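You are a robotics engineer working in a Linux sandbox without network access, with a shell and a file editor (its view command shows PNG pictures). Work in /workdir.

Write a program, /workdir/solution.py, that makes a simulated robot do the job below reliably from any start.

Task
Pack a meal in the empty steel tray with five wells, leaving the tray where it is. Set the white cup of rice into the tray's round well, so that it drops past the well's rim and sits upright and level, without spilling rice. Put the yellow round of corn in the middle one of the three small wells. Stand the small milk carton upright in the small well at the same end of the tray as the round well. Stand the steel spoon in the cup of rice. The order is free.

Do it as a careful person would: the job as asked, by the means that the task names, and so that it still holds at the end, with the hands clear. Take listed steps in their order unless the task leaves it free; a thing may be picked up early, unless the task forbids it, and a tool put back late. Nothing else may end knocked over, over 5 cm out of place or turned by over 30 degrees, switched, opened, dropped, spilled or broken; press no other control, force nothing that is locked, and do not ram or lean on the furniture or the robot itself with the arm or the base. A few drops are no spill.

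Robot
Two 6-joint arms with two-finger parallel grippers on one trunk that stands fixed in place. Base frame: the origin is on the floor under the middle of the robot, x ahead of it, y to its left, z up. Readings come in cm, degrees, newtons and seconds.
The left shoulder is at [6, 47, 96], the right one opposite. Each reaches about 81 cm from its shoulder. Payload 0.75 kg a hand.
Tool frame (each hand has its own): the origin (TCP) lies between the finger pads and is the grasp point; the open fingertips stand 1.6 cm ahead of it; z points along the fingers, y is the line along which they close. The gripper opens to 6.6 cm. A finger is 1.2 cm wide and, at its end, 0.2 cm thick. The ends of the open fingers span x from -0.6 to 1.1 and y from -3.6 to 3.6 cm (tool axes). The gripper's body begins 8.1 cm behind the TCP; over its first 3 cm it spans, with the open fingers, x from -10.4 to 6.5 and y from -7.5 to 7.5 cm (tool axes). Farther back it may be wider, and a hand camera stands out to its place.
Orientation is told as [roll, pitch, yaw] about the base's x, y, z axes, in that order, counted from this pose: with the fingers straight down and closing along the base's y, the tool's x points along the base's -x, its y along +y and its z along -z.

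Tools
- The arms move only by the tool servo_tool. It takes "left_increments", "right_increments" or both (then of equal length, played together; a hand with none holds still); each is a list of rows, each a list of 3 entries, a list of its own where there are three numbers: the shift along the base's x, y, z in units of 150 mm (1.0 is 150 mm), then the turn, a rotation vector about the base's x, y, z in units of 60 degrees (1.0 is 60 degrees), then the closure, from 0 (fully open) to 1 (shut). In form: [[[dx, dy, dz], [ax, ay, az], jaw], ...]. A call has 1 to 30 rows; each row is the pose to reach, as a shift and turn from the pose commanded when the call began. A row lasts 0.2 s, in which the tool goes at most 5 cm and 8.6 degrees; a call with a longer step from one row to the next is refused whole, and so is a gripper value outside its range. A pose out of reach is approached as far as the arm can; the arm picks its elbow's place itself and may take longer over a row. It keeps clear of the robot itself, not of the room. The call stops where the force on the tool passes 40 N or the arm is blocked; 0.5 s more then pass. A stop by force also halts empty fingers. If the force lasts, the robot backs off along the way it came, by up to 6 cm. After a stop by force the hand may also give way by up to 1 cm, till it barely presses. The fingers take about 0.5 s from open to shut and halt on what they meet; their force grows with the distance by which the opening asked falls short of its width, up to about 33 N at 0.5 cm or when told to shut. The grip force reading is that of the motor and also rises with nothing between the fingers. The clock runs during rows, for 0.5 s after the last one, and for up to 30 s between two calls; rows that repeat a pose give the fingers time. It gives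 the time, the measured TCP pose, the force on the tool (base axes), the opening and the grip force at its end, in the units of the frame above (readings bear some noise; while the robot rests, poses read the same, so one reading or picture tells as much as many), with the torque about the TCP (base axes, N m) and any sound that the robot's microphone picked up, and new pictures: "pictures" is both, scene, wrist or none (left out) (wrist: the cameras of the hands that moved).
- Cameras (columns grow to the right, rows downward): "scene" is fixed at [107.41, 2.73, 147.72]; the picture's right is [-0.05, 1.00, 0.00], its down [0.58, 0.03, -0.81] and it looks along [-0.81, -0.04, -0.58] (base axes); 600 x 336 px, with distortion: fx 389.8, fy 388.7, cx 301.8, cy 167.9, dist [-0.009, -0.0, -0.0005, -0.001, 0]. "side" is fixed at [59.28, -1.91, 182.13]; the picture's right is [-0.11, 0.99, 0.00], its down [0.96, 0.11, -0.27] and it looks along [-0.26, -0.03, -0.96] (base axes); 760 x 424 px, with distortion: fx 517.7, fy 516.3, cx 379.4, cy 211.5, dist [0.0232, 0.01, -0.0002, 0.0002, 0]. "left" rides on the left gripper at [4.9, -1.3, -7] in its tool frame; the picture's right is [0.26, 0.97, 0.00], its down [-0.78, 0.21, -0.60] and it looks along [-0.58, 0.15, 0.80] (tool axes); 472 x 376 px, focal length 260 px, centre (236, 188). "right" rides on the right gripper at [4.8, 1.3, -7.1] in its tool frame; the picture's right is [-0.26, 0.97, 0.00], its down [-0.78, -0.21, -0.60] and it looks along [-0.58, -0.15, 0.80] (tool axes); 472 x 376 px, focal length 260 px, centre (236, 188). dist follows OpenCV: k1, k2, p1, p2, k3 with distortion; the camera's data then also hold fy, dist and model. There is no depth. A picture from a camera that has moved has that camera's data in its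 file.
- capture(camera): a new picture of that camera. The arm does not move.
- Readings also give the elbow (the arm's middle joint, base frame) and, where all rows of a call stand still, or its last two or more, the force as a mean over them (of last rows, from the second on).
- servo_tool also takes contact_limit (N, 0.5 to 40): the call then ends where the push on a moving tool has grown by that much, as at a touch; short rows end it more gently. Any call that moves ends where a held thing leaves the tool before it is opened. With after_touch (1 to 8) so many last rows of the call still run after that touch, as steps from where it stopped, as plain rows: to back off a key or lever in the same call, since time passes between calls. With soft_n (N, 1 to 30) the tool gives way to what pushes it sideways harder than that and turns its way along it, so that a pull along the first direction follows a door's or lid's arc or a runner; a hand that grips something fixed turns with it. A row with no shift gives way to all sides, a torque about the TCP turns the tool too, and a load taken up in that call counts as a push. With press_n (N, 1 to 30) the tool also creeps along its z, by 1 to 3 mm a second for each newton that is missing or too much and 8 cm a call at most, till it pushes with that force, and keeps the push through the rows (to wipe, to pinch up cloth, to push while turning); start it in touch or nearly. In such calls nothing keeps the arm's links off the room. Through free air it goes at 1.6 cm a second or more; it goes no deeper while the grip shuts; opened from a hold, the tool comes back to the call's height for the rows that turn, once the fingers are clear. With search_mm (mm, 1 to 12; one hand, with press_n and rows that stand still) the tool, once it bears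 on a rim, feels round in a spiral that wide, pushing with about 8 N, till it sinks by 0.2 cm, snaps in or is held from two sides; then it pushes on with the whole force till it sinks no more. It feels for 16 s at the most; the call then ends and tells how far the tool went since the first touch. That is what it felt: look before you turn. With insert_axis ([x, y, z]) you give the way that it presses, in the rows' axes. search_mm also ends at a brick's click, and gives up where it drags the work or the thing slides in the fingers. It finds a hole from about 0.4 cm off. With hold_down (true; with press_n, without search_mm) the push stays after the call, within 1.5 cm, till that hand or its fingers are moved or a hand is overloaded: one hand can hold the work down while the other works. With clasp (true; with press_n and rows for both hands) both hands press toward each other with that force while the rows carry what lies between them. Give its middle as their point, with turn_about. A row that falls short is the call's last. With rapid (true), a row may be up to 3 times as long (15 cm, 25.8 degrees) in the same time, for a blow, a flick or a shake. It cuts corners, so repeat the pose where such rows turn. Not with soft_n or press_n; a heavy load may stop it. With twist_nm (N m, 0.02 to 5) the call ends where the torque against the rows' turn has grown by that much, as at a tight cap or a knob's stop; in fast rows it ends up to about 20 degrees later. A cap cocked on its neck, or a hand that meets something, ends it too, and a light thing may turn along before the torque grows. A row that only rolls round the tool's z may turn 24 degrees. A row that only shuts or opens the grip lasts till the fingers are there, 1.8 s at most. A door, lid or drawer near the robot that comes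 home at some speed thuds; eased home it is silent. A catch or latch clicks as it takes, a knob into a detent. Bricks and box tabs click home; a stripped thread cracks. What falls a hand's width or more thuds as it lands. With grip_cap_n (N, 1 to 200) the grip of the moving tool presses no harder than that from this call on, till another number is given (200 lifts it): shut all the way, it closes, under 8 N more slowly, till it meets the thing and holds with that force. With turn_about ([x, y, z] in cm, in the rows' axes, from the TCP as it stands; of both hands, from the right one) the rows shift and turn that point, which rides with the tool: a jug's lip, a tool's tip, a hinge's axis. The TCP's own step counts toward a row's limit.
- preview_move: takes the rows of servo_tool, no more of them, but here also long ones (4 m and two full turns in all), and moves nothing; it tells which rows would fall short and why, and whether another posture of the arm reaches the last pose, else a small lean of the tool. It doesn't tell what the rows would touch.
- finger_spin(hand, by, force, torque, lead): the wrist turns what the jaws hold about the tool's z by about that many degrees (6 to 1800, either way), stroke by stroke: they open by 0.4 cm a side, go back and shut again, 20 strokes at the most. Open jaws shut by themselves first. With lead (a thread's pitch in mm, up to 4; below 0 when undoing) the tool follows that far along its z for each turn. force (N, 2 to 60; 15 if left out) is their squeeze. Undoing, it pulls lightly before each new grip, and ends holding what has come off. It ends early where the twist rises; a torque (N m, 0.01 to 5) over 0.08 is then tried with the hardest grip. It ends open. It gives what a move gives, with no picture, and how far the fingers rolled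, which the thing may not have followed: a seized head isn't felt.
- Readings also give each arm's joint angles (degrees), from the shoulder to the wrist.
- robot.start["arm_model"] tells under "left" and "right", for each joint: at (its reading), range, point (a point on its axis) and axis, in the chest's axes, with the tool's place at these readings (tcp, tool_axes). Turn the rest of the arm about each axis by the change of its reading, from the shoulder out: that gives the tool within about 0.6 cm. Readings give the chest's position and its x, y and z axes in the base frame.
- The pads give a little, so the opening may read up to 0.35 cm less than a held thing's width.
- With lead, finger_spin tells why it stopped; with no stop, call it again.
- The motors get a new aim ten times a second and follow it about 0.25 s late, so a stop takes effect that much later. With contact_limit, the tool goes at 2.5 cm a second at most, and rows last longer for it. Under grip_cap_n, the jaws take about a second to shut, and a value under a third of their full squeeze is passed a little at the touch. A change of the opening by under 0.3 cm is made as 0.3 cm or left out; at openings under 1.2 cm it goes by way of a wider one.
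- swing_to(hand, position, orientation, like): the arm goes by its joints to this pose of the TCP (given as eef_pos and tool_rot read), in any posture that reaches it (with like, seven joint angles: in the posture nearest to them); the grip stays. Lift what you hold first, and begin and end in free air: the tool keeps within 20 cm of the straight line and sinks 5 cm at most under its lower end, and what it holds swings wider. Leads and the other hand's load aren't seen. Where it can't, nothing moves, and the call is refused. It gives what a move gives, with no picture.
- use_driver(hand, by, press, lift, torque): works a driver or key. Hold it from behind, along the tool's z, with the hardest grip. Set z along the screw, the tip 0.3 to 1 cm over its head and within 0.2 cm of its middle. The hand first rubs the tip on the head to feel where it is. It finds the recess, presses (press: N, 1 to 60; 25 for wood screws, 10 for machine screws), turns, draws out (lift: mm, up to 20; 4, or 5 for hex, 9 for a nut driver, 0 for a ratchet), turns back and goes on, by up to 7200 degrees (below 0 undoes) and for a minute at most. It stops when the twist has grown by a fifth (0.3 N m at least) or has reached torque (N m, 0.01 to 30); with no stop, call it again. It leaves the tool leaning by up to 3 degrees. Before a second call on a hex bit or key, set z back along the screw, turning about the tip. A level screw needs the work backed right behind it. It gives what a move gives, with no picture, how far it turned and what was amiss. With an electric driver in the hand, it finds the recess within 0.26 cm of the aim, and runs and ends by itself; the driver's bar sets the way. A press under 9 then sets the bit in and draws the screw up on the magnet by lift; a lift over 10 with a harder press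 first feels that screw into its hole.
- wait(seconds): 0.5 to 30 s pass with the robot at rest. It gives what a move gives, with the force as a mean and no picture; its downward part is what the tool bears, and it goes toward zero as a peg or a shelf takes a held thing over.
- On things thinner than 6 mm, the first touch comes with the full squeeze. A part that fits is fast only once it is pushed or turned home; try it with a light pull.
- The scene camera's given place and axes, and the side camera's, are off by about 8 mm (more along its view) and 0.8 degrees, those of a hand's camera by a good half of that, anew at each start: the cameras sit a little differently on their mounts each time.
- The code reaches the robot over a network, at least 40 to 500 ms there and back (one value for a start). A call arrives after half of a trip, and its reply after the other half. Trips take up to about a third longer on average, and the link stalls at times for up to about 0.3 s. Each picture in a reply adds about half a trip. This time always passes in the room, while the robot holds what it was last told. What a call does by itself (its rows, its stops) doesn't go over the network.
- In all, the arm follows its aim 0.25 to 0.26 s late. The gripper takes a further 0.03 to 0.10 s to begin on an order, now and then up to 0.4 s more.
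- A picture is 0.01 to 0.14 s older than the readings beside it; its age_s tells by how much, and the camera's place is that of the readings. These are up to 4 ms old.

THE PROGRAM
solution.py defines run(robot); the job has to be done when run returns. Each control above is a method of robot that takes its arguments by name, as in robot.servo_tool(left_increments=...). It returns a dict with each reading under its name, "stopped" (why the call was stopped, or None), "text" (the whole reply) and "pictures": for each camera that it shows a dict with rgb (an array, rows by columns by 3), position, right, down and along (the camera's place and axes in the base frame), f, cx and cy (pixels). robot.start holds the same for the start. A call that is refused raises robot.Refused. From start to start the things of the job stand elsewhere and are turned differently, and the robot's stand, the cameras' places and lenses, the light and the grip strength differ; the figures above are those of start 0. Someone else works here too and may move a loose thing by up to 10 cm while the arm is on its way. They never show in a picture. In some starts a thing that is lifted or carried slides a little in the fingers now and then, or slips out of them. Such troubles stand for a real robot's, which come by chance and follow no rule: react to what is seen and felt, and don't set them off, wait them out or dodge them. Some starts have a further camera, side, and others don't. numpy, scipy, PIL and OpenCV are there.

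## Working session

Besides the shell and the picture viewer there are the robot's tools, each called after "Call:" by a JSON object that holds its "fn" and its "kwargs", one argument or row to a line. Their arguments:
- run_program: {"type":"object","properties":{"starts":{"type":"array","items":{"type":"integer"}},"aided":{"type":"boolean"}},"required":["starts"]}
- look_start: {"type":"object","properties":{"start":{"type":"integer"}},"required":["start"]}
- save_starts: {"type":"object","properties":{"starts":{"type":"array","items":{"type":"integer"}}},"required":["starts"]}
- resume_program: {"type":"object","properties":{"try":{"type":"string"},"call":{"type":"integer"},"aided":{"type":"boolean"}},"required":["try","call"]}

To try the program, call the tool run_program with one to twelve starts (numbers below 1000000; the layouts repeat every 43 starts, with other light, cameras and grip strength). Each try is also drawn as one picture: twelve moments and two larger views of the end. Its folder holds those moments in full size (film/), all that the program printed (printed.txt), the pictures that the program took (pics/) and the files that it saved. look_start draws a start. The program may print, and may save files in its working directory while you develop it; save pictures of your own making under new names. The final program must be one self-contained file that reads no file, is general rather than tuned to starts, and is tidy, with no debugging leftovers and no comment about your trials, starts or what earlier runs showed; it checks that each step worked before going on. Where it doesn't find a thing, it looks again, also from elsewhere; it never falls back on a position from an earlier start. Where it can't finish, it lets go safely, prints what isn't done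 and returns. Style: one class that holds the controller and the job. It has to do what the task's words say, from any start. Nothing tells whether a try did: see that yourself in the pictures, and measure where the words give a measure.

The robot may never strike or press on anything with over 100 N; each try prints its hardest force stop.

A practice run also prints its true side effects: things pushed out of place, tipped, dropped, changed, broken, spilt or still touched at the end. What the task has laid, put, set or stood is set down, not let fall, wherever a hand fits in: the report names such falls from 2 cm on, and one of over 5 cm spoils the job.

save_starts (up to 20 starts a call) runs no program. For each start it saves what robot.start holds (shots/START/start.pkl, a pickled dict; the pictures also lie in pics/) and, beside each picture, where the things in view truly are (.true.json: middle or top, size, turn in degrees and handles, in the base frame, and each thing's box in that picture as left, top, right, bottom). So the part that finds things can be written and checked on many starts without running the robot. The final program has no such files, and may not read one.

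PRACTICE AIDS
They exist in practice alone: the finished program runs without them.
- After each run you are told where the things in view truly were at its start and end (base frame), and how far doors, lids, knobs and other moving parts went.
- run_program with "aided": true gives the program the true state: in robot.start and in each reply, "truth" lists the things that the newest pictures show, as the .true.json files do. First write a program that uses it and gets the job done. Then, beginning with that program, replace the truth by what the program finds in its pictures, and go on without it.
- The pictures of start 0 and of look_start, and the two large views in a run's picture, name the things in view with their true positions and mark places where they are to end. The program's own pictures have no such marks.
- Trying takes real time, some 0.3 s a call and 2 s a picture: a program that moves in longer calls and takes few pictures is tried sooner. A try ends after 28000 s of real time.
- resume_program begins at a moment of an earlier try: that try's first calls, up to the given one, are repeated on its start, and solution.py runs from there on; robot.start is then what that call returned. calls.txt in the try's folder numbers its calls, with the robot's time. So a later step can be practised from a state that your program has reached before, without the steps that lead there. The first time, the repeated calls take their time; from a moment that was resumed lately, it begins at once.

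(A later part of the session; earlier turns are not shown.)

```bash
cd /workdir && cat src/7_act.py
```

```text
    # ------------------------------------------------------------ picking

    def adjust(self, plan):
        """Looks at the thing that is to be picked, and moves the planned grip along with it."""
        name, before = plan.name, self.poses[plan.name]
        views = [self.take_view(plan.hand)]
        pose, likeness = self.fit_thing(name, before, views, CLOSE_UP)
        rival, rival_likeness = self.search(name, views, np.hypot(MAP_X - before[0, 3], MAP_Y - before[1, 3]) < 11)
        self.log("rival", name, rival, rival_likeness)
        if rival_likeness > likeness + 0.03 * self.tries[name] and norm(rival[:3, 3] - pose[:3, 3]) > 0.8:
            likeness = 0.0
        if not self.believe(name, (pose, likeness), CONFIRMED):
            raise Setback(f"the {name} is no longer where it was")
        plan.pick = pose @ inverse(before) @ plan.pick

    def sink(self, hand, goal, tries, within):
        if not self.creep(hand, goal, tries, within):
            raise Setback(f"the {hand} hand came down on something")

    def pick(self, plan):
        hand, name, grip = plan.hand, plan.name, GRIP[plan.name]
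        self.park(other_hand(hand))
        self.travel(hand, backed(plan.pick, LOOK_DISTANCE))
        self.adjust(plan)
        self.grip(hand, min(grip.approach + 1.5, OPENING))
        self.sink(hand, backed(plan.pick, 4), 2, 0.4)
        self.adjust(plan)
        self.grip(hand, grip.approach)
        self.sink(hand, backed(plan.pick, 2), 2, 0.25)
        if name == "spoon":
            self.creep(hand, lifted(plan.pick, 0.7), 3, 0.2)
            self.touch_down(hand, DOWN, 4.5)
        else:
            self.sink(hand, plan.pick, 3, 0.15)
        self.log("at grip", name, step_between(plan.pick, self.tool(hand)))
        self.grip(hand, 0, grip.force)
        self.log("shut", name, self.width(hand), self.readings[f"{hand}_grasp_force"])
        self.held[hand] = name, inverse(self.tool(hand)) @ self.poses.pop(name)
        self.check_grip(hand)
        self.rise(hand)
        self.look_at_load(hand)

    def holds(self, hand):
        return hand in self.held and GRIP[self.held[hand][0]].least < self.width(hand) < GRIP[self.held[hand][0]].most

    def check_grip(self, hand):
        if not self.holds(hand):
            raise Setback(f"the {self.held[hand][0]} is not in the {hand} hand")

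    def fit_load(self, name, tool, pose, views):
        """The pose of a held thing that may have slid or swung in the fingers, and its likeness."""
        pinch = tool @ shift(*PINCH)
        # The cup swings down about its rolled lip, the other things about the line of the grip.
        axis = np.cross(pose[:3, 2], pose[:3, 3] - pinch[:3, 3]) if name == "cup" else pinch[:3, 1]
        best = pose, 0.0
        for swing in GRIP[name].swings:
            rest = inverse(pinch) @ stepped(pinch, (0, 0, 0, *swing * axis / norm(axis))) @ inverse(pinch) @ pose
            spread = 100 * step_between(pinch @ rest, pinch @ pose_of(np.diag(GRIP[name].slide) / 100) @ rest)
            fitted, likeness = self.fit_thing(name, pinch @ rest, views, spread)
            best = likeliest([best, (fitted, likeness - 0.08 * (swing != 0))])
            if best[1] > 0.5:
                break
        return best

    def look_at_load(self, hand):
        """Sees how the held thing lies in the fingers now."""
        self.check_grip(hand)
        views = self.fixed_views() + [self.take_view(hand)]
        name, in_hand = self.held[hand]
        tool = self.tool(hand)
        pose, likeness = self.fit_load(name, tool, tool @ in_hand, views)
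        if likeness > CONFIRMED:
            self.held[hand] = name, inverse(tool) @ pose
        self.log("load", name, tool @ self.held[hand][1], likeness, step_between(in_hand, self.held[hand][1]), self.width(hand))

    # ------------------------------------------------------------ putting

    def hover(self, hand, spot):
        """Brings the load over its goal, and returns the plan that fits what is seen from there."""
        plan = self.plan_put(hand, spot)
        for _ in range(3):
            if plan.margin <= 0:
                break
            self.travel(hand, self.above(hand, plan.put, LIFT + 2 * (plan.name == "spoon")), 2.0)
            self.look_at_load(hand)
            earlier, plan = plan, self.plan_put(hand, spot)
            self.log("put plan", plan.name, plan)
            if plan.margin > 0 and norm(plan.put[:3, 3] - earlier.put[:3, 3]) < 3 and turn_between(plan.put, earlier.put) < 25:
                return plan
        raise Setback(f"the {plan.name} can't be set down as it is held")

    def put(self, hand, spot):
        plan = self.hover(hand, spot)
        name, in_hand = self.held[hand]
        lowest = 0.5 * (plan.early == 0)
        for height, tries in ((5, 3), (2.5, 2), (lowest, 3)):
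            if not self.creep(hand, lifted(plan.put, height), tries, 0.25):
                break
        self.check_grip(hand)
        if plan.early == 0 and name == "spoon":
            self.touch_down(hand, (plan.put @ in_hand)[:3, 0], 2)
        elif plan.early == 0:
            self.touch_down(hand, DOWN, 3)
        self.log("at put", name, step_between(plan.put, self.tool(hand)), self.readings[f"{hand}_force"][2])
        if self.tool(hand)[2, 3] - plan.put[2, 3] + plan.early > 2.2:
            raise Setback(f"the {name} doesn't go down into its place")
        self.let_go(hand, spot)

    def let_go(self, hand, spot):
        """Opens the fingers, no wider than need be till they are clear, and takes the hand away."""
        name, in_hand = self.held.pop(hand)
        pose = self.tool(hand) @ in_hand
        in_cup = name == "spoon" and spot is None
        self.poses[name] = pose if in_cup else standing(*pose[:2, 3], yaw_of(pose), COUNTER + TRAY_FLOOR * (spot is None))
        self.unchecked = hand, name
        self.grip(hand, self.width(hand) + GRIP[name].release)
        self.loosen_tray()
        if in_cup:
            self.creep(hand, withdrawn(self.tool(hand)))
        else:
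            self.rise(hand)
        self.grip(hand, OPENING)

    # ------------------------------------------------------------ checking

    def in_place(self, name):
        """Whether the thing was last seen as the job wants it."""
        if name not in self.poses:
            return False
        pose = self.poses[name]
        if name == "spoon":
            if not self.in_place("cup"):
                return False
            tip = carry(pose, np.array([(SPOON_END, 0, 0.6)]))[0] - self.poses["cup"][:3, 3]
            return norm(tip[:2]) < CUP_INSIDE and tip[2] < 3.5 and angle_from_up(-pose[:3, 0]) < 55
        if name == "corn":
            middle = carry(inverse(self.well(name)) @ pose, np.array([(0, 0, CORN_HEIGHT / 2)]))[0]
            return abs(middle[:2]).max() < 2.5 and middle[2] < 3.6
        foot = (inverse(self.well(name)) @ pose)[:3, 3]
        return abs(foot[:2]).max() < 2.8 and foot[2] < 1.2 and angle_from_up(pose[:3, 2]) < 9

    def fit_standing_spoon(self, views):
        """Finds where the spoon's handle crosses the cup's plain white rim, and fits the spoon there."""
        cup = self.poses["cup"]
        azimuth, lean, roll, depth = grid(np.arange(0, 360, 3), np.arange(12, 52, 4), (0, 180), (0.5, 1.3))
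        foot = CUP_INSIDE - (CUP_HEIGHT - depth) * np.tan(np.radians(lean))
        poses = (shift(*cup[:3, 3]) @ spin("z", azimuth) @ shift(foot, 0, depth)
                 @ spin("y", 90 + lean) @ spin("x", roll) @ shift(-SPOON_END, 0, -0.5))
        handle = SPOON_EDGES[~first_part("spoon", SPOON_EDGES)]
        mouth = carry(cup, oval_edge(0, 0, CUP_HEIGHT, CUP_FLANGE - 0.3, CUP_FLANGE - 0.3)[:, :3])
        support = sum(edge_support(cropped(view, mouth), poses, handle, 0.2)[0].sum(1) for view in views)
        return likeliest(self.fit_thing("spoon", poses[k], views, (0.3, 0.3, 0.4, 3, 3, 8))
                         for k in np.argsort(-support)[:6])

    def fit_settled(self, name, views):
        """Fits a thing as it should have come to rest, or tilted if that is much likelier."""
        if name == "spoon" and self.in_place(name):
            return self.fit_standing_spoon(views)
        level, tilted = (self.fit_thing(name, self.poses[name], views, spread) for spread in (CLOSE_UP, LOOSE))
        return tilted if tilted[1] > level[1] + 0.08 else level

    def inspect(self, hand, name):
        """Looks at what was just set down, and at whatever else should be in its place by now."""
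        names = [each for each in THINGS if each == name or self.in_place(each)]
        points = np.vstack([carry(self.poses[each], hull_points(each)) for each in names])
        views = self.look_from(hand, points, 29, DOWN) + self.fixed_views()
        for each in names:
            self.believe(each, self.fit_settled(each, views), CONFIRMED)
        self.unchecked = None

    # ------------------------------------------------------------ the job

    def log(self, *what):
        pass

    def recover(self):
        """After a setback: clears the hands of what is around them, and notes what may have moved."""
        for hand in HANDS:
            if hand in self.held and not self.holds(hand):
                name, in_hand = self.held.pop(hand)
                self.last_seen[name] = self.tool(hand) @ in_hand
                self.grip(hand, min(self.width(hand) + 1.6, GRIP[name].approach))
            if hand not in self.parked:
                self.rise(hand, float(np.clip(COUNTER + 18 - self.tool(hand)[2, 3], 1, LIFT + 2)))
                if hand not in self.held:
                    self.grip(hand, OPENING)
        self.loosen_tray()

    def unload(self, hand):
        """Sets down what a setback left in the hand: by turns in its place and on the counter."""
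        name = self.held[hand][0]
        self.tries[name] += 1
        spots = [None] if self.tries[name] % 2 == 0 and self.tries[name] < MOST_TRIES else []
        spots += self.free_spots(name, 8)
        self.put(hand, next((spot for spot in spots if self.plan_put(hand, spot).margin > 0), spots[-1]))

    def step(self):
        """Takes the job one move further. Tells whether there was anything left to do."""
        todo = [name for name in THINGS if not self.in_place(name) and self.tries[name] < MOST_TRIES]
        lost = [name for name in todo if name not in self.poses]
        if todo == ["spoon"] and not self.in_place("cup"):
            todo = []
        if self.held:
            self.unload(*self.held)
        elif self.unchecked:
            self.inspect(*self.unchecked)
        elif lost:
            self.locate(lost[0])
        elif todo:
            plan = self.choose_plan([name for name in todo if name != "spoon"] or todo)
            self.log("plan", plan.name, plan)
            self.tries[plan.name] += 1
            self.pick(plan)
            self.put(plan.hand, plan.spot)
        else:
            return False
        return True

    def pack(self):
        views = self.survey()
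        for name in THINGS:
            self.believe(name, self.search(name, views), FOUND)
        for _ in range(40):
            try:
                if not self.step():
                    break
            except Setback as setback:
                print(f"Setback: {setback}.")
                self.recover()
        for hand in HANDS:
            self.park(hand)
        missing = [name for name in THINGS if not self.in_place(name)]
        print(f"Not done: the {', the '.join(missing)}." if missing else "The meal is packed.")


def run(robot):
    MealPacker(robot).pack()
```

```bash
cd /workdir && cat src/1_geometry.py src/2_shapes.py
```

```text
"""Packs a meal: cup of rice, corn and milk carton into their wells, the spoon into the cup.

Lengths are in cm, angles in degrees, poses are 4x4 matrices in the base frame.
Things are found by fitting their known shapes to the edges and colours of the pictures.
Every picture of the tray also calibrates the cameras and the arms' joint readings.
"""
from contextlib import contextmanager
from types import SimpleNamespace as Record

import cv2
import numpy as np
from scipy.spatial.transform import Rotation

HANDS = ("left", "right")
COUNTER = 85.0


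# ---------------------------------------------------------------- poses

def shift(x=0.0, y=0.0, z=0.0):
    xyz = np.stack(np.broadcast_arrays(x, y, z), -1)
    pose = np.tile(np.eye(4), xyz.shape[:-1] + (1, 1))
    pose[..., :3, 3] = xyz
    return pose


def spin(axis, angle):
    angle = np.radians(angle)
    i, j = {"x": (1, 2), "y": (2, 0), "z": (0, 1)}[axis]
    pose = np.tile(np.eye(4), np.shape(angle) + (1, 1))
    pose[..., i, i] = pose[..., j, j] = np.cos(angle)
    pose[..., j, i] = np.sin(angle)
    pose[..., i, j] = -np.sin(angle)
    return pose


def pose_of(six):
    """Pose from a shift and a rotation vector."""
    six = np.asarray(six, float)
    pose = shift(*np.moveaxis(six[..., :3], -1, 0))
    turns = Rotation.from_rotvec(np.radians(six[..., 3:]).reshape(-1, 3))
    pose[..., :3, :3] = turns.as_matrix().reshape(six.shape[:-1] + (3, 3))
    return pose


def step_between(a, b):
    """Shift and rotation vector, in base axes, that take pose a to pose b."""
    turn = b[..., :3, :3] @ np.swapaxes(a[..., :3, :3], -1, -2)
    vector = Rotation.from_matrix(turn.reshape(-1, 3, 3)).as_rotvec()
    return np.concatenate([b[..., :3, 3] - a[..., :3, 3],
                           np.degrees(vector).reshape(turn.shape[:-1])], -1)


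def stepped(pose, six):
    """The inverse of step_between: turn a pose about its own origin and shift it."""
    step = pose_of(six)
    moved = step @ pose
    moved[..., :3, 3] = pose[..., :3, 3] + step[..., :3, 3]
    return moved


def inverse(pose):
    return np.linalg.inv(pose)


def carry(pose, points):
    return points @ np.swapaxes(pose[..., :3, :3], -1, -2) + pose[..., None, :3, 3]


def standing(x, y, yaw=0.0, z=COUNTER):
    return shift(x, y, z) @ spin("z", yaw)


def yaw_of(pose):
    return np.degrees(np.arctan2(pose[..., 1, 0], pose[..., 0, 0]))


def angle_from_up(direction):
    return np.degrees(np.arccos(np.clip(direction[..., 2], -1, 1)))


def turn_between(a, b):
    """The angle between the orientations of two poses."""
    return np.degrees(np.arccos(np.clip(((a[..., :3, :3] * b[..., :3, :3]).sum((-1, -2)) - 1) / 2, -1, 1)))


def wrap(angle):
    return (angle + 180) % 360 - 180


def norm(vectors):
    return np.linalg.norm(vectors, axis=-1)


def grid(*axes):
    """All combinations of the values, as one flat array for each axis."""
    return [a.ravel() for a in np.meshgrid(*axes, indexing="ij")]


# ---------------------------------------------------------------- the arms

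SHOULDER = {"left": np.array([6.0, 47.0, 96.0]), "right": np.array([6.0, -47.0, 96.0])}
MIRROR = {"left": -1, "right": 1}
UPPER_ARM, FOREARM, HAND, ELBOW_CRANK = 30.59, 30.0, 20.0, 78.69
REACH = UPPER_ARM + FOREARM
JOINTS_LOW = np.array([-120, -100, 5, -115, 10, -168])
JOINTS_HIGH = np.array([120, 66, 175, 115, 121, 168])
POINTING_DOWN = spin("y", 180)
OPENING = 6.6
FINGERTIP = np.array([0.37, 0.0, 1.55])
PINCH = np.array([0.33, 0.0, 0.75])     # the middle of the fingers' hold
DOWN = np.array([0.0, 0.0, -1.0])


def other_hand(hand):
    return HANDS[hand == "left"]


def backed(tool, distance):
    return tool @ shift(z=-np.asarray(distance))


def lifted(pose, height):
    return shift(z=height) @ pose


def withdrawn(tool):
    return lifted(backed(tool, 6), 3)


def pointing(azimuth, tilt, roll=0.0):
    """Tool orientation whose fingers lean by tilt from straight down toward azimuth."""
    return spin("z", azimuth) @ spin("y", -np.asarray(tilt)) @ POINTING_DOWN @ spin("z", roll)


def forward(hand, joints):
    """Poses of the elbow, the wrist and the tool."""
    q = np.moveaxis(joints, -1, 0)
    m = MIRROR[hand]
    elbow = (shift(*SHOULDER[hand]) @ spin("z", m * q[0]) @ spin("y", q[1] - ELBOW_CRANK)
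             @ shift(UPPER_ARM))
    wrist = elbow @ spin("y", q[2] - 90 + ELBOW_CRANK) @ shift(FOREARM)
    tool = (wrist @ spin("x", m * q[3]) @ spin("y", q[4]) @ spin("x", m * q[5])
            @ shift(HAND) @ spin("y", 90))
    return elbow, wrist, tool


def wrist_point(tool):
    return tool[..., :3, 3] - HAND * tool[..., :3, 2]


def joints_for(hand, tool):
    """Joint angles for tool poses, and the reach that is to spare (below 0: not reachable)."""
    w = wrist_point(tool) - SHOULDER[hand]
    d = np.clip(norm(w), 1.0, REACH - 1e-3)
    azimuth = np.degrees(np.arctan2(w[..., 1], w[..., 0]))
    rise = np.arcsin(w[..., 2] / norm(w)) + np.arccos(
        (UPPER_ARM ** 2 + d ** 2 - FOREARM ** 2) / (2 * UPPER_ARM * d))
    bend = np.arccos((d ** 2 - UPPER_ARM ** 2 - FOREARM ** 2) / (2 * UPPER_ARM * FOREARM))
    r = spin("y", np.degrees(rise - bend)) @ spin("z", -azimuth) @ tool @ spin("y", -90)
    m = MIRROR[hand]
    joints = np.stack([m * azimuth, ELBOW_CRANK - np.degrees(rise),
                       np.degrees(bend) + 90 - ELBOW_CRANK,
                       m * np.degrees(np.arctan2(r[..., 1, 0], -r[..., 2, 0])),
                       np.degrees(np.arccos(np.clip(r[..., 0, 0], -1, 1))),
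                       m * np.degrees(np.arctan2(r[..., 0, 1], r[..., 0, 2]))], -1)
    inside = np.minimum(joints - JOINTS_LOW, JOINTS_HIGH - joints).min(-1)
    return joints, np.minimum(REACH - 0.4 - norm(w), inside / 4)


def paced(path, pace):
    """One pose for each row along a finely sampled path: up to pace cm a row, less at its ends."""
    steps = step_between(path[:-1], path[1:])
    effort = np.maximum(norm(steps[:, :3]) / pace, norm(steps[:, 3:]) / (2 * pace))
    effort = np.concatenate([[0], np.cumsum(effort)])
    count = int(effort[-1]) + (3 if effort[-1] > 1 else 1)
    speed = np.minimum(np.minimum(np.arange(1, count + 1), np.arange(count, 0, -1)), 3 if count > 4 else 1)
    marks = np.interp(np.cumsum(speed) / speed.sum() * effort[-1], effort, np.arange(len(path)))
    index = np.minimum(marks.astype(int), len(steps) - 1)
    return np.concatenate([stepped(path[index], steps[index] * (marks - index)[:, None]), path[-1:]])


def block(xs, ys, zs):
    return np.stack(grid(xs, ys, zs), -1)


def finger_points(width, side):
    """Corners of one finger's sections, from its tip back to the gripper's body."""
    rows = []
    for back in (0, 0.7, 1.4, 2.2, 3, 4, 5, 6.5, 8):
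        flare = min(back, 6.5)
        xs = np.linspace(-0.12 - 0.37 * flare, 0.85 + 0.2 * flare + 0.03 * flare ** 2, 2 + (back > 2))
        ys = side * (width / 2 + np.array([0.1 * back, 0.25 + 0.42 * flare]))
        rows.append(block(xs, ys, [FINGERTIP[2] - back]))
    return np.vstack(rows)


HAND_PARTS = [block([-2.5, 0, 2.5], np.linspace(-7.8, 7.8, 8), [-8.1, -10.5]),    # rail
              block([4, 6.6], [-2.8, 0, 2.8], [-7.2, -9.7]),                      # camera
              block([-10.6, -8, -5.5], [-2.7, 0, 2.7], [-10.5, -14.5]),           # motor
              block([-3.2, 3.2], [-3.2, 3.2], [-12.5, -15, -17.5, -20])]          # wrist


def finger_edges(width):
    """The edges of the fingers' ends that the hand's own camera sees."""
    lines = []
    for side in (-1, 1):
        y = width / 2
        for a, b in (((-0.11, y, 1.556), (0.84, y, 1.556)),
                     ((-0.11, y, 1.556), (-1.2, y + 0.28, -1.444)),
                     ((0.84, y + 0.24, 1.556), (1.445, y + 1.54, -1.444))):
            lines.append(line_edge(np.multiply(a, (1, side, 1)), np.multiply(b, (1, side, 1)), 0.2))
    return np.vstack(lines)


# ---------------------------------------------------------------- shapes
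# An edge is an array of rows (point, direction) in the thing's own frame, whose origin is
# the middle of its base.

def line_edge(a, b, step=0.4):
    a, b = np.asarray(a, float), np.asarray(b, float)
    count = max(1, round(norm(b - a) / step))
    points = a + (np.arange(count)[:, None] + 0.5) / count * (b - a)
    return np.hstack([points, np.tile((b - a) / norm(b - a), (count, 1))])


def oval_edge(x, y, z, a, b, step=0.4, start=0.0, end=360.0):
    count = max(1, round(np.radians(end - start) * (a + b) / 2 / step))
    t = np.radians(start + (np.arange(count) + 0.5) / count * (end - start))
    along = np.stack([-a * np.sin(t), b * np.cos(t), 0 * t], -1)
    points = np.stack([x + a * np.cos(t), y + b * np.sin(t), z + 0 * t], -1)
    return np.hstack([points, along / norm(along)[:, None]])


def rounded_edge(x, y, half_x, half_y, radius, z, step=0.6):
    parts = []
    corners = np.array([(1, 1), (-1, 1), (-1, -1), (1, -1)]) * (half_x - radius, half_y - radius)
    for k, out in enumerate(np.array([(0, 1), (-1, 0), (0, -1), (1, 0)]) * radius):
        a, b = corners[k] + (x, y), corners[(k + 1) % 4] + (x, y)
        parts.append(oval_edge(*a, z, radius, radius, step, 90 * k, 90 * k + 90))
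        if norm(b - a) > step:
            parts.append(line_edge((*(a + out), z), (*(b + out), z), step))
    return np.vstack(parts)


TRAY_HALF = (10.8, 14.8)
TRAY_LIP, TRAY_DECK, TRAY_FLOOR = 4.6, 4.3, 0.3
WELLS = {"round": (4.6, -8.6, 5.05, 5.05, 5.05),        # x, y, half sizes and corner radius
         "middle": (-5.4, 0.0, 4.3, 4.3, 1.9),          # of each well's mouth
         "corner": (-5.4, -9.3, 4.3, 4.4, 1.9),
         "spare": (-5.4, 9.3, 4.3, 4.4, 1.9),
         "large": (4.6, 5.4, 5.1, 8.3, 1.9)}
WELL_TAPER = 0.25
TRAY_EDGES = np.vstack([rounded_edge(*well, TRAY_DECK) for well in WELLS.values()]
                       + [rounded_edge(0, 0, *TRAY_HALF, 1.8, 4.5)])

CUP_HEIGHT, CUP_INSIDE, CUP_FLANGE, CUP_BASE = 7.0, 4.05, 5.4, 3.4
CORN_HEIGHT, CORN_RADIUS = 3.6, 2.4
CARTON = np.array([4.0, 3.2, 9.5])
SPOON_END = 7.6                 # the bowl's tip lies at +x, the handle's end at -x
THINGS = ("corn", "cup", "carton", "spoon")

CUP_EDGES = np.vstack([oval_edge(0, 0, CUP_HEIGHT, CUP_INSIDE, CUP_INSIDE),
                       oval_edge(0, 0, CUP_HEIGHT - 0.2, CUP_FLANGE, CUP_FLANGE)])
CORN_EDGES = np.vstack([oval_edge(0, 0, z, r, r, 0.3) for z in (0, CORN_HEIGHT) for r in (1.07, 2.33)])
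CARTON_CORNERS = block((-0.5, 0.5), (-0.5, 0.5), (0, 1)) * CARTON
CARTON_EDGES = np.vstack([line_edge(a, b, 0.25 if a[2] == b[2] > 0 else 0.5)
                          for k, a in enumerate(CARTON_CORNERS) for b in CARTON_CORNERS[:k] if (a != b).sum() == 1])
SPOON_EDGES = np.vstack([oval_edge(5.0, 0, 0.75, 2.62, 1.78, 0.25, -165, 165),
                         line_edge((-7.5, -0.6, 0.2), (-7.5, 0.6, 0.2), 0.25),
                         *(line_edge((-7.3, side * 0.7, 0.2), (2.2, side * 0.3, 0.65)) for side in (-1, 1))])

# What is bolted to the counter, as boxes from the near corner of the cup sealer's foot.
SEALER = np.array([((0, -22, 0), (33, 0, 2.8)), ((0, -37.5, 0), (20.5, -20, 13.5)),
                   ((23.5, -20.5, 0), (33, -1.5, 22))])
FIXTURES = np.vstack([SEALER, [((-3, -28, 2), (0, -23, 6)), ((24.5, -19, 21), (33.5, -3, 31)),
                               ((7.5, -16, 12), (24.5, -6, 27)), ((9.5, -13, 27), (17.5, -9, 37)),
                               ((9.5, -17, 36.5), (13.5, -5, 40.5)),
                               ((0, 63, 0), (8.5, 75, 2.5)), ((7.5, 60.5, 0), (30.5, 77.5, 15.5))]])
COUNTER_FRONT = -21.5


def slab_distance(across, along):
    return np.hypot(np.maximum(across, 0), np.maximum(along, 0)) + np.minimum(np.maximum(across, along), 0)


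def rounded_distance(p, x, y, half_x, half_y, radius):
    return slab_distance(abs(p[..., 0] - x) - half_x + radius, abs(p[..., 1] - y) - half_y + radius) - radius


def box_distance(p, low, high):
    out = np.maximum(low - p, p - high)
    return slab_distance(slab_distance(out[..., 0], out[..., 1]), out[..., 2])


def tray_distance(p):
    z = p[..., 2]
    mouth = np.min([rounded_distance(p, *well) for well in WELLS.values()], 0)
    to_wall = -mouth - WELL_TAPER * np.clip(TRAY_DECK - z, 0, None)
    inside = np.minimum(slab_distance(to_wall, z - TRAY_DECK), z - TRAY_FLOOR)
    outline = rounded_distance(p, 0, 0, *TRAY_HALF, 1.8)
    return np.where(mouth < 0, inside, slab_distance(outline, z - np.where(outline > -0.8, TRAY_LIP, TRAY_DECK)))


def distance_to(name, p):
    """Signed distance from points, given in a thing's own frame, to that thing."""
    if name == "tray":
        return tray_distance(p)
    if name == "carton":
        return box_distance(p, CARTON * (-0.5, -0.5, 0), CARTON * (0.5, 0.5, 1))
    if name == "spoon":
        return np.minimum(box_distance(p, (-SPOON_END, -0.6, 0), (2.4, 0.6, 0.7)),
                          box_distance(p, (2.4, -1.8, 0), (SPOON_END, 1.8, 0.8)))
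    r, z = norm(p[..., :2]), p[..., 2]
    if name == "corn":
        return slab_distance(r - CORN_RADIUS, abs(z - CORN_HEIGHT / 2) - CORN_HEIGHT / 2)
    wall = slab_distance(abs(r - CUP_BASE + 0.1 - 0.125 * z) - 0.12, abs(z - 3.5) - 3.5)
    flange = slab_distance(np.maximum(CUP_INSIDE - r, r - CUP_FLANGE), abs(z - 6.4) - 0.6)
    return np.minimum(np.minimum(wall, flange), slab_distance(r - CUP_BASE, abs(z - 1.5) - 1.5))


def hull_points(name):
    """Points on a thing's surface, in its own frame."""
    if name == "carton":
        return block((-2, 2), (-1.6, 1.6), np.linspace(0, CARTON[2], 5))
    if name == "spoon":
        return np.vstack([block(np.linspace(-SPOON_END, SPOON_END, 9), [0], [0.3]), block([5], (-1.8, 1.8), [0.3])])
    rings = ((CUP_BASE, 0), (3.8, 3), (CUP_FLANGE, 6.5)) if name == "cup" else ((CORN_RADIUS, 0), (CORN_RADIUS, CORN_HEIGHT))
    return np.vstack([oval_edge(0, 0, z, r, r, 1.5)[:, :3] for r, z in rings])


def own_edges(name, eye):
    """A thing's edges that it doesn't hide itself from an eye in its own frame."""
    if name in ("cup", "spoon"):
        return CUP_EDGES if name == "cup" else SPOON_EDGES
    edge = CARTON_EDGES
    if name == "corn":
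        spread = np.arccos(CORN_RADIUS / max(norm(eye[:2]), CORN_RADIUS))
        sides = [CORN_RADIUS * np.array([np.cos(a), np.sin(a)])
                 for a in np.arctan2(eye[1], eye[0]) + np.array([-spread, spread])]
        edge = np.vstack([CORN_EDGES, *(line_edge((*p, 0), (*p, CORN_HEIGHT), 0.3) for p in sides)])
    toward = eye - edge[:, :3]
    return edge[distance_to(name, edge[:, :3] + 0.7 * toward / norm(toward)[:, None]) > -0.03]


def coloured_points(name, eye):
    """Points that are yellow on the corn or blue on the carton, and face an eye in its own frame."""
    if name == "corn":
        points = np.vstack([oval_edge(0, 0, z, r, r, 0.8)[:, :3]
                            for z, r in ((0, 1.7), (1.2, CORN_RADIUS), (2.4, CORN_RADIUS), (CORN_HEIGHT, 1.7))])
    else:
        points = block(np.linspace(-1.4, 1.4, 5), (-1.6, 1.6), (0.5, 1.5, 2.5))
    toward = eye - points
    return points[distance_to(name, points + toward / norm(toward)[:, None]) > 0.25]


def first_part(name, edge):
    """Splits a thing's edges in two parts, both of which must show for it to be believed."""
    if name == "spoon":
        return edge[:, 0] > 2.3
    if name == "cup":
        return norm(edge[:, :2]) < 4.7
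    return abs(edge[:, 3]) > 0.7
```

```bash
cd /workdir && cat src/3_pictures.py src/6_plan.py
```

```text
# ---------------------------------------------------------------- pictures
# A view is a record of one picture: its lens, its camera's pose and the maps drawn from it.

def camera_pose(picture):
    u, _, v = np.linalg.svd(np.array([picture[k] for k in ("right", "down", "along")], float).T)
    pose = shift(*picture["position"])
    pose[:3, :3] = u @ v
    return pose


def make_view(name, picture):
    rgb = np.asarray(picture["rgb"])[..., :3].astype(np.float32) / 255
    smooth = cv2.GaussianBlur(np.sqrt(rgb + 0.02), (0, 0), 0.8)
    gx, gy = cv2.Sobel(smooth, -1, 1, 0) / 8, cv2.Sobel(smooth, -1, 0, 1) / 8
    # Edges are kept with their angle doubled, so that it doesn't matter which side is brighter.
    edges = np.dstack([(gx * gx - gy * gy).mean(2), (2 * gx * gy).mean(2)])
    strength = np.sqrt(norm(edges)) + 1e-6
    angle = np.arctan2(edges[..., 1], edges[..., 0]) / 2
    faint = 0.004 + 1.5 * np.percentile(strength[rgb.min(2) < 0.95], 40)
    crest = cv2.Canny(*((strength * f(angle) * 1e4).astype(np.int16) for f in (np.cos, np.sin)),
                      faint * 4e3, faint * 6e3, L2gradient=True) > 0
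    lines = edges * (crest / (strength ** 2 + faint ** 2))[..., None]
    return Record(name=name, rgb=rgb, edges=edges, lines=lines.astype(np.float32), faint=faint,
                  given=camera_pose(picture), pose=camera_pose(picture),
                  focal=np.array([picture["f"], picture.get("fy", picture["f"])], float),
                  centre=np.array([picture["cx"], picture["cy"]], float),
                  lens=picture.get("dist", (0,) * 5), free=np.ones(rgb.shape[:2], np.float32), tray_fit=0.0)


def colour_mask(view, colour):
    """How surely each pixel has this colour, from 0 to 1."""
    hue, saturation, value = cv2.split(cv2.cvtColor(view.rgb, cv2.COLOR_RGB2HSV))
    middle, spread, least = {"orange": (10, 14, 0.45), "yellow": (50, 14, 0.3), "blue": (213, 18, 0.38)}[colour]
    return (np.clip((spread - abs(wrap(hue - middle))) / 4 + 0.5, 0, 1)
            * np.clip((saturation - least) / 0.15 + 0.5, 0, 1) * np.clip(value / 0.05 - 2, 0, 1))


def project(view, points):
    """Pixels and depths of points in the base frame."""
    p = (points - view.pose[:3, 3]) @ view.pose[:3, :3]
    depth = np.maximum(p[..., 2], 0.05)
    x, y = p[..., 0] / depth, p[..., 1] / depth
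    if any(view.lens):
        k1, k2, p1, p2, k3 = view.lens
        r2 = np.minimum(x * x + y * y, 2.0)
        gain = 1 + r2 * (k1 + r2 * (k2 + r2 * k3))
        x, y = (x * gain + 2 * p1 * x * y + p2 * (r2 + 2 * x * x),
                y * gain + 2 * p2 * x * y + p1 * (r2 + 2 * y * y))
    return np.stack([x, y], -1) * view.focal + view.centre, depth


def sample(image, pixels):
    """The image's values at the pixels; zero outside it."""
    shape = pixels.shape[:-1]
    count = int(np.prod(shape))
    padded = np.zeros((count // 1024 + 1, 1024, 2), np.float32)
    padded.reshape(-1, 2)[:count] = np.clip(pixels.reshape(-1, 2), -9999, 9999)
    values = cv2.remap(image, padded, None, cv2.INTER_LINEAR)
    return values.reshape(-1, *image.shape[2:])[:count].reshape(shape + image.shape[2:])


def cover(view, points, margin=0):
    """Marks the outline of the points as hidden in the view."""
    pixels, depth = project(view, points)
    pixels = np.clip(pixels[depth > 1.5], -3000, 3000).astype(np.int32)
    if len(pixels) > 2:
        outline = cv2.convexHull(pixels)
        cv2.fillConvexPoly(view.free, outline, 0)
        if margin:
            cv2.polylines(view.free, [outline], True, 0, 2 * margin)


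def cropped(view, points):
    """A copy of the view with all but the outline of the points hidden."""
    outside = Record(**{**vars(view), "free": np.ones_like(view.free)})
    cover(outside, points)
    return Record(**{**vars(view), "free": view.free * (1 - outside.free)})


def project_edges(view, pose, edge):
    """A thing's edges in the picture: base points, pixels, depths, unit normals and foreshortening."""
    points = carry(pose, edge[:, :3])
    pixels, depth = project(view, points)
    along = project(view, carry(pose, edge[:, :3] + 0.02 * edge[:, 3:]))[0] - pixels
    length = norm(along) + 1e-9
    normal = np.stack([along[..., 1], -along[..., 0]], -1) / length[..., None]
    return points, pixels, depth, normal, np.minimum(length * depth / (0.016 * view.focal[0]), 1)


def doubled(normal):
    x, y = normal[..., 0], normal[..., 1]
    return np.stack([x * x - y * y, 2 * x * y], -1)


def pixels_per_cm(view, pose):
    return view.focal[0] / norm(pose[..., :3, 3].reshape(-1, 3).mean(0) - view.pose[:3, 3])


def edge_support(view, poses, edge, slack):
    """For each pose and edge point: its agreement with the picture, and how well it is in sight."""
    blur = float(np.clip(slack * pixels_per_cm(view, poses), 1.0, 12.0))
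    field = cv2.GaussianBlur(view.lines * view.free[..., None], (0, 0), blur) * 2.5 * blur
    field /= np.maximum(norm(field), 1)[..., None]
    _, pixels, _, normal, broadside = project_edges(view, poses, edge)
    values = sample(np.dstack([field, view.free]), pixels) * broadside[..., None]
    return (values[..., :2] * doubled(normal)).sum(-1), values[..., 2]


def fit_edges(sights, pose, covariance, slacks, start=None):
    """Moves a pose, within its covariance, till the edges of each (view, edge) lie on the picture's.

    Returns the step (as for stepped) and its covariance. slacks are the widths, in cm, within
    which edges are sought, round by round.
    """
    step = np.zeros(6) if start is None else np.array(start, float)
    prior = np.linalg.inv(covariance + 1e-8 * np.eye(6))
    offsets = np.linspace(-2.5, 2.5, 31)
    window = np.exp(-offsets ** 2 / 2)
    for slack in np.repeat(slacks, 3):
        now = stepped(pose, step)
        information, pull = prior.copy(), -prior @ step
        for view, edge in sights:
            points, pixels, depth, normal, broadside = project_edges(view, now, edge)
            width = np.maximum(slack * view.focal[0] / depth, 1.0)
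            probes = pixels[:, None] + (width[:, None] * offsets)[..., None] * normal[:, None]
            square = np.maximum((sample(view.edges, probes) * doubled(normal)[:, None]).sum(-1), 0)
            clear = 2 * view.faint
            response = square / (np.sqrt(square) + 2 * clear) / clear * window * sample(view.free, probes)
            miss = width * (response @ offsets) / (response.sum(1) + 1e-9)
            found = response.sum(1) / window.sum() * np.sqrt(width)
            weight = found / (found + 0.5) * sample(view.free, pixels) * broadside / (3 * width ** 2)
            ray = (points - view.pose[:3, 3]) @ view.pose[:3, :3] / depth[:, None]
            across = np.column_stack([normal, -(normal * ray[:, :2]).sum(1)]) @ view.pose[:3, :3].T
            across *= view.focal[0] / depth[:, None]
            slope = np.hstack([across, np.radians(np.cross(points - now[:3, 3], across))])
            information += slope.T @ (slope * weight[:, None])
            pull += slope.T @ (weight * miss)
        step = step + 1.3 * np.linalg.solve(information, pull)
    return step, np.linalg.inv(information)


def likeliest(fits):
    """The best of some (pose, likeness) pairs."""
    return max(fits, key=lambda fit: fit[1])


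def scatter(covariance, count):
    """Steps that fill a covariance, the first of them zero."""
    values, axes = np.linalg.eigh(covariance)
    draws = np.random.default_rng(0).standard_normal((count, 6))
    draws[0] = 0
    return draws * np.sqrt(np.maximum(values, 0)) @ axes.T


CELL = 0.25
MAP_X, MAP_Y = np.meshgrid(np.arange(22, 92, CELL), np.arange(-62, 54, CELL), indexing="ij")


def map_points(z):
    return np.dstack([MAP_X, MAP_Y, np.full_like(MAP_X, z)])


def edge_map(view, z):
    """The view's edges laid out on the level plane at height z, and what of it is in sight."""
    pixels, _ = project(view, map_points(z))
    free = sample(cv2.erode(view.free, np.ones((5, 5)), borderValue=0), pixels)
    source = cv2.GaussianBlur(np.sqrt(view.rgb + 0.02), (0, 0), 0.7)
    flat = sample(source, pixels)
    gx, gy = cv2.Sobel(flat, -1, 0, 1) / 8, cv2.Sobel(flat, -1, 1, 0) / 8
    edges = np.dstack([(gx * gx - gy * gy).mean(2), (2 * gx * gy).mean(2)])
    return edges * (free / (norm(edges) + (2 * view.faint) ** 2))[..., None], free


def match_map(field, edge, yaws, slack):
    """Agreement of a flat outline with an edge map, for each yaw and cell."""
    field = cv2.GaussianBlur(field.astype(np.float32), (0, 0), slack / CELL)
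    half = int(norm(edge[:, :2]).max() / CELL) + 2
    scores = []
    for yaw in yaws:
        turn = spin("z", yaw)[:2, :2]
        cells = np.round(edge[:, :2] @ turn.T / CELL).astype(int) + half
        pattern = np.zeros((2 * half + 1, 2 * half + 1, 2), np.float32)
        np.add.at(pattern, tuple(cells.T), -doubled(edge[:, 3:5] @ turn.T) / len(edge))
        scores.append(sum(cv2.filter2D(field[..., k], -1, pattern[..., k], borderType=cv2.BORDER_CONSTANT)
                          for k in (0, 1)))
    return np.array(scores)


def peaks(scores, yaws, count, apart):
    """The best cells of match_map that lie apart: (x, y, yaw, score) for each."""
    best, which = scores.max(0), scores.argmax(0)
    found = []
    for _ in range(count):
        cell = np.unravel_index(best.argmax(), best.shape)
        found.append((MAP_X[cell], MAP_Y[cell], yaws[which[cell]], best[cell]))
        best[np.hypot(MAP_X - MAP_X[cell], MAP_Y - MAP_Y[cell]) < apart] = -np.inf
    return found



    # ------------------------------------------------------------ planning

    def well(self, name):
        """The pose of a thing that stands in the middle of its well."""
        return self.poses["tray"] @ shift(*WELLS[WELL_OF[name]][:2], TRAY_FLOOR)

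    def margin(self, hand, ways, width, slack=0.0):
        """How safe the ways (arrays of tool poses) are: 1 with ample room and reach, 0 or less with none."""
        shape = ways[0].shape[:-2]
        ways = [tools.reshape(-1, 4, 4) for tools in ways]
        margin = np.minimum(np.min([joints_for(hand, tools)[1] for tools in ways], 0) / 1.5, 1)
        for tools in ways:
            ok = margin > 0
            if ok.any():
                fingers = self.finger_room(lifted(tools[ok], slack), width)
                room = np.minimum((fingers + 0.1) / 0.7, self.body_room(hand, tools[ok]) / 1.6)
                margin[ok] = np.minimum(margin[ok], room)
        return np.where(margin > 0, margin, -1).reshape(shape)

    def pick_margin(self, hand, name, tools):
        """The margin for coming down the fingers' line to a grip, and for lifting from it."""
        ways = [backed(tools, d) for d in (0, 2, 5, LOOK_DISTANCE)] + [lifted(tools, 3), self.above(hand, tools)]
        return self.margin(hand, ways, GRIP[name].approach, 0.8 * (name == "spoon"))

    def put_margin(self, hand, name, tools):
        ways = [lifted(tools, h) for h in (0, 2, 4)] + [self.above(hand, tools)]
        if name == "spoon":
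            ways += [lifted(tools, -1), backed(tools, 3), withdrawn(tools)]
        with self.supposing(name, None):
            return self.margin(hand, ways, GRIP[name].width + GRIP[name].release)

    def grips(self, name):
        """Tool poses in the thing's frame by (azimuth about its axis, kind of grip), and each kind's cost."""
        if name == "spoon":
            along, tilt, roll = grid((-3.0, -4.5, -6.0), (-15, 0, 15, 30, 45), (0, 180))
            grips = shift(along, 0, 0.3 * abs(np.sin(np.radians(tilt)))) @ pointing(0, tilt, roll) @ shift(*-FINGERTIP)
            return grips[None], 0.002 * abs(tilt - 20) - 0.03 * along
        height, tilt, roll, side = grid({"corn": (2.7, 3.1), "cup": (6.1,), "carton": (8.0,)}[name],
                                        (0, 15, 25, 35, 40, 45, 50, 55), (0, 180),
                                        (-1, 1) if name == "cup" else (0,))
        azimuths = np.arange(0, 360, 90 if name == "carton" else 15)
        grips = (spin("z", azimuths)[:, None] @ shift(0, side * CUP_PINCH, height)
                 @ pointing(0, tilt, roll) @ shift(*-PINCH))
        return grips, 0.003 * tilt + 0.25 * (height - height.min())

    def goals(self, hand, name, spot):
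        """Poses in which a thing may be let go, how far above its rest each is, and each one's cost.

        spot is a place on the counter, or None for the place that the job gives it.
        """
        if name == "spoon" and spot is None:
            azimuth, face = grid(np.arange(0, 360, 10), (0, 180))
            foot = CUP_INSIDE - 0.35 - (CUP_HEIGHT - SPOON_FOOT) * np.tan(np.radians(SPOON_LEAN))
            goals = (shift(*self.poses["cup"][:2, 3], COUNTER + TRAY_FLOOR) @ spin("z", azimuth)
                     @ shift(foot, 0, SPOON_FOOT) @ spin("y", 90 + SPOON_LEAN) @ spin("x", face)
                     @ shift(-SPOON_END, 0, -0.6))
            return goals, 0.0 * azimuth, 0.0 * azimuth
        # The corn lies deep in its well: where the hand doesn't fit, it is let go a little early.
        early = (0.8,) if name == "spoon" else (0, 0.6, 1.2) if name == "corn" and spot is None else (0,)
        nearer = (0,) if spot is not None else (0, 0.4) if name == "cup" else (0, 0.8)
        azimuth, early, nearer = grid(np.arange(0, 360, 15), early, nearer)
        rest = self.well(name) if spot is None else spot
        toward = (SHOULDER[hand] - rest[:3, 3])[:2]
        goals = shift(*(nearer * toward[:, None] / norm(toward)), early) @ rest @ spin("z", azimuth)
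        return goals, early, 0.3 * early + 0.4 * nearer + 0.08 * (azimuth % 90 > 0)

    def best_move(self, hand, name, picks, taking, grips, cost, spot):
        """Pairs the picks, by (azimuth, kind of grip), with the goals that the same kind of grip reaches."""
        goals, early, goal_cost = self.goals(hand, name, spot)
        puts = goals[:, None] @ grips
        putting = self.put_margin(hand, name, puts)
        taking, before, after = taking[:, None], joints_for(hand, picks)[0][:, None], joints_for(hand, puts)[0]
        margin = np.minimum(taking, putting)
        turn = turn_between(picks[:, None], puts)
        if name != "spoon":
            margin = np.where((turn < 140) & (abs(before - after)[..., 5] < 170), margin, -1)
        # A stretched elbow and a straight wrist make the arm less exact.
        strain = sum(0.004 * np.maximum(62 - joints[..., 2], 0) + 0.002 * np.maximum(45 - joints[..., 4], 0)
                     for joints in (before, after))
        score = margin + 0.1 * (taking + putting) - cost - goal_cost[:, None] - 0.0005 * turn - strain
        i, j, k = np.unravel_index(score.argmax(), score.shape)
        return Record(hand=hand, name=name, spot=spot, pick=picks[i, k], put=puts[j, k], early=early[j],
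                      margin=margin[i, j, k], score=score[i, j, k])

    def plan_move(self, name, spot=None):
        """The best way for either hand to take a thing to its place, or to a spot on the counter."""
        grips, cost = self.grips(name)
        picks = self.poses[name] @ grips
        plans = []
        for hand in HANDS:
            taking = self.pick_margin(hand, name, picks)
            kinds = taking.max(0) >= min(taking.max(), 0)
            plans.append(self.best_move(hand, name, picks[:, kinds], taking[:, kinds], grips[0, kinds], cost[kinds], spot))
        return max(plans, key=lambda plan: plan.score)

    def plan_put(self, hand, spot):
        """The best way to set down what the hand holds, as it lies in the fingers now.

        A thing that stands on a base may come down a little tilted: it rights itself when let go.
        """
        name, in_hand = self.held[hand]
        grip = inverse(in_hand)
        tilt, twist = grid((0,) if name == "spoon" else (0, -2, 2, -5, 5, -8, 8), (0, -5, 5))
        grips = spin("z", twist) @ pose_of(np.outer(tilt, (0, 0, 0, *grip[:3, 1]))) @ grip
        picks = np.broadcast_to(self.tool(hand), (1, *grips.shape))
        return self.best_move(hand, name, picks, np.ones((1, len(grips))), grips,
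                              0.012 * tilt ** 2 + 0.002 * abs(twist), spot)

    def free_spots(self, name, count):
        """Places on the counter with room for a thing, the best for both arms first."""
        spots = self.station + block(COUNTER_FRONT + np.arange(7, 34, 2), np.arange(6, 53, 2), [0])
        free = self.distance(spots + (0, 0, 1), ("counter", name)) - norm(hull_points(name)[:, :2]).max()
        far = np.max([norm(spots - SHOULDER[hand]) for hand in HANDS], 0)
        merit = np.where(free > 1.5, np.minimum(free, 7) - 0.4 * np.maximum(far - 64, 0), -np.inf)
        for _ in range(count):
            k = merit.argmax()
            if np.isfinite(merit[k]):
                merit[norm(spots - spots[k]) < 5] = -np.inf
                yield standing(*spots[k, :2])

    def plan_relay(self, name):
        """Plans to a free spot of the counter, from which the thing goes to its place more safely."""
        plans = []
        for spot in self.free_spots(name, 6):
            first = self.plan_move(name, spot)
            with self.supposing(name, lifted(first.put @ inverse(first.pick) @ self.poses[name], -first.early)):
                second = self.plan_move(name)
            first.margin, first.score = min(first.margin, second.margin), min(first.score, second.score) - 0.3
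            plans.append(first)
            if first.margin > 0.9:
                break
        return plans

    def choose_plan(self, names):
        """The plan for the first of these things that can be moved safely."""
        for name in names:
            plans = [self.plan_move(name)]
            if plans[0].score < 0.45:
                plans += self.plan_relay(name)
            plan = max(plans, key=lambda plan: plan.score)
            if plan.margin > 0:
                return plan
            self.tries[name] += 2
        raise Setback(f"there is no safe way to move the {' or the '.join(names)}")
```

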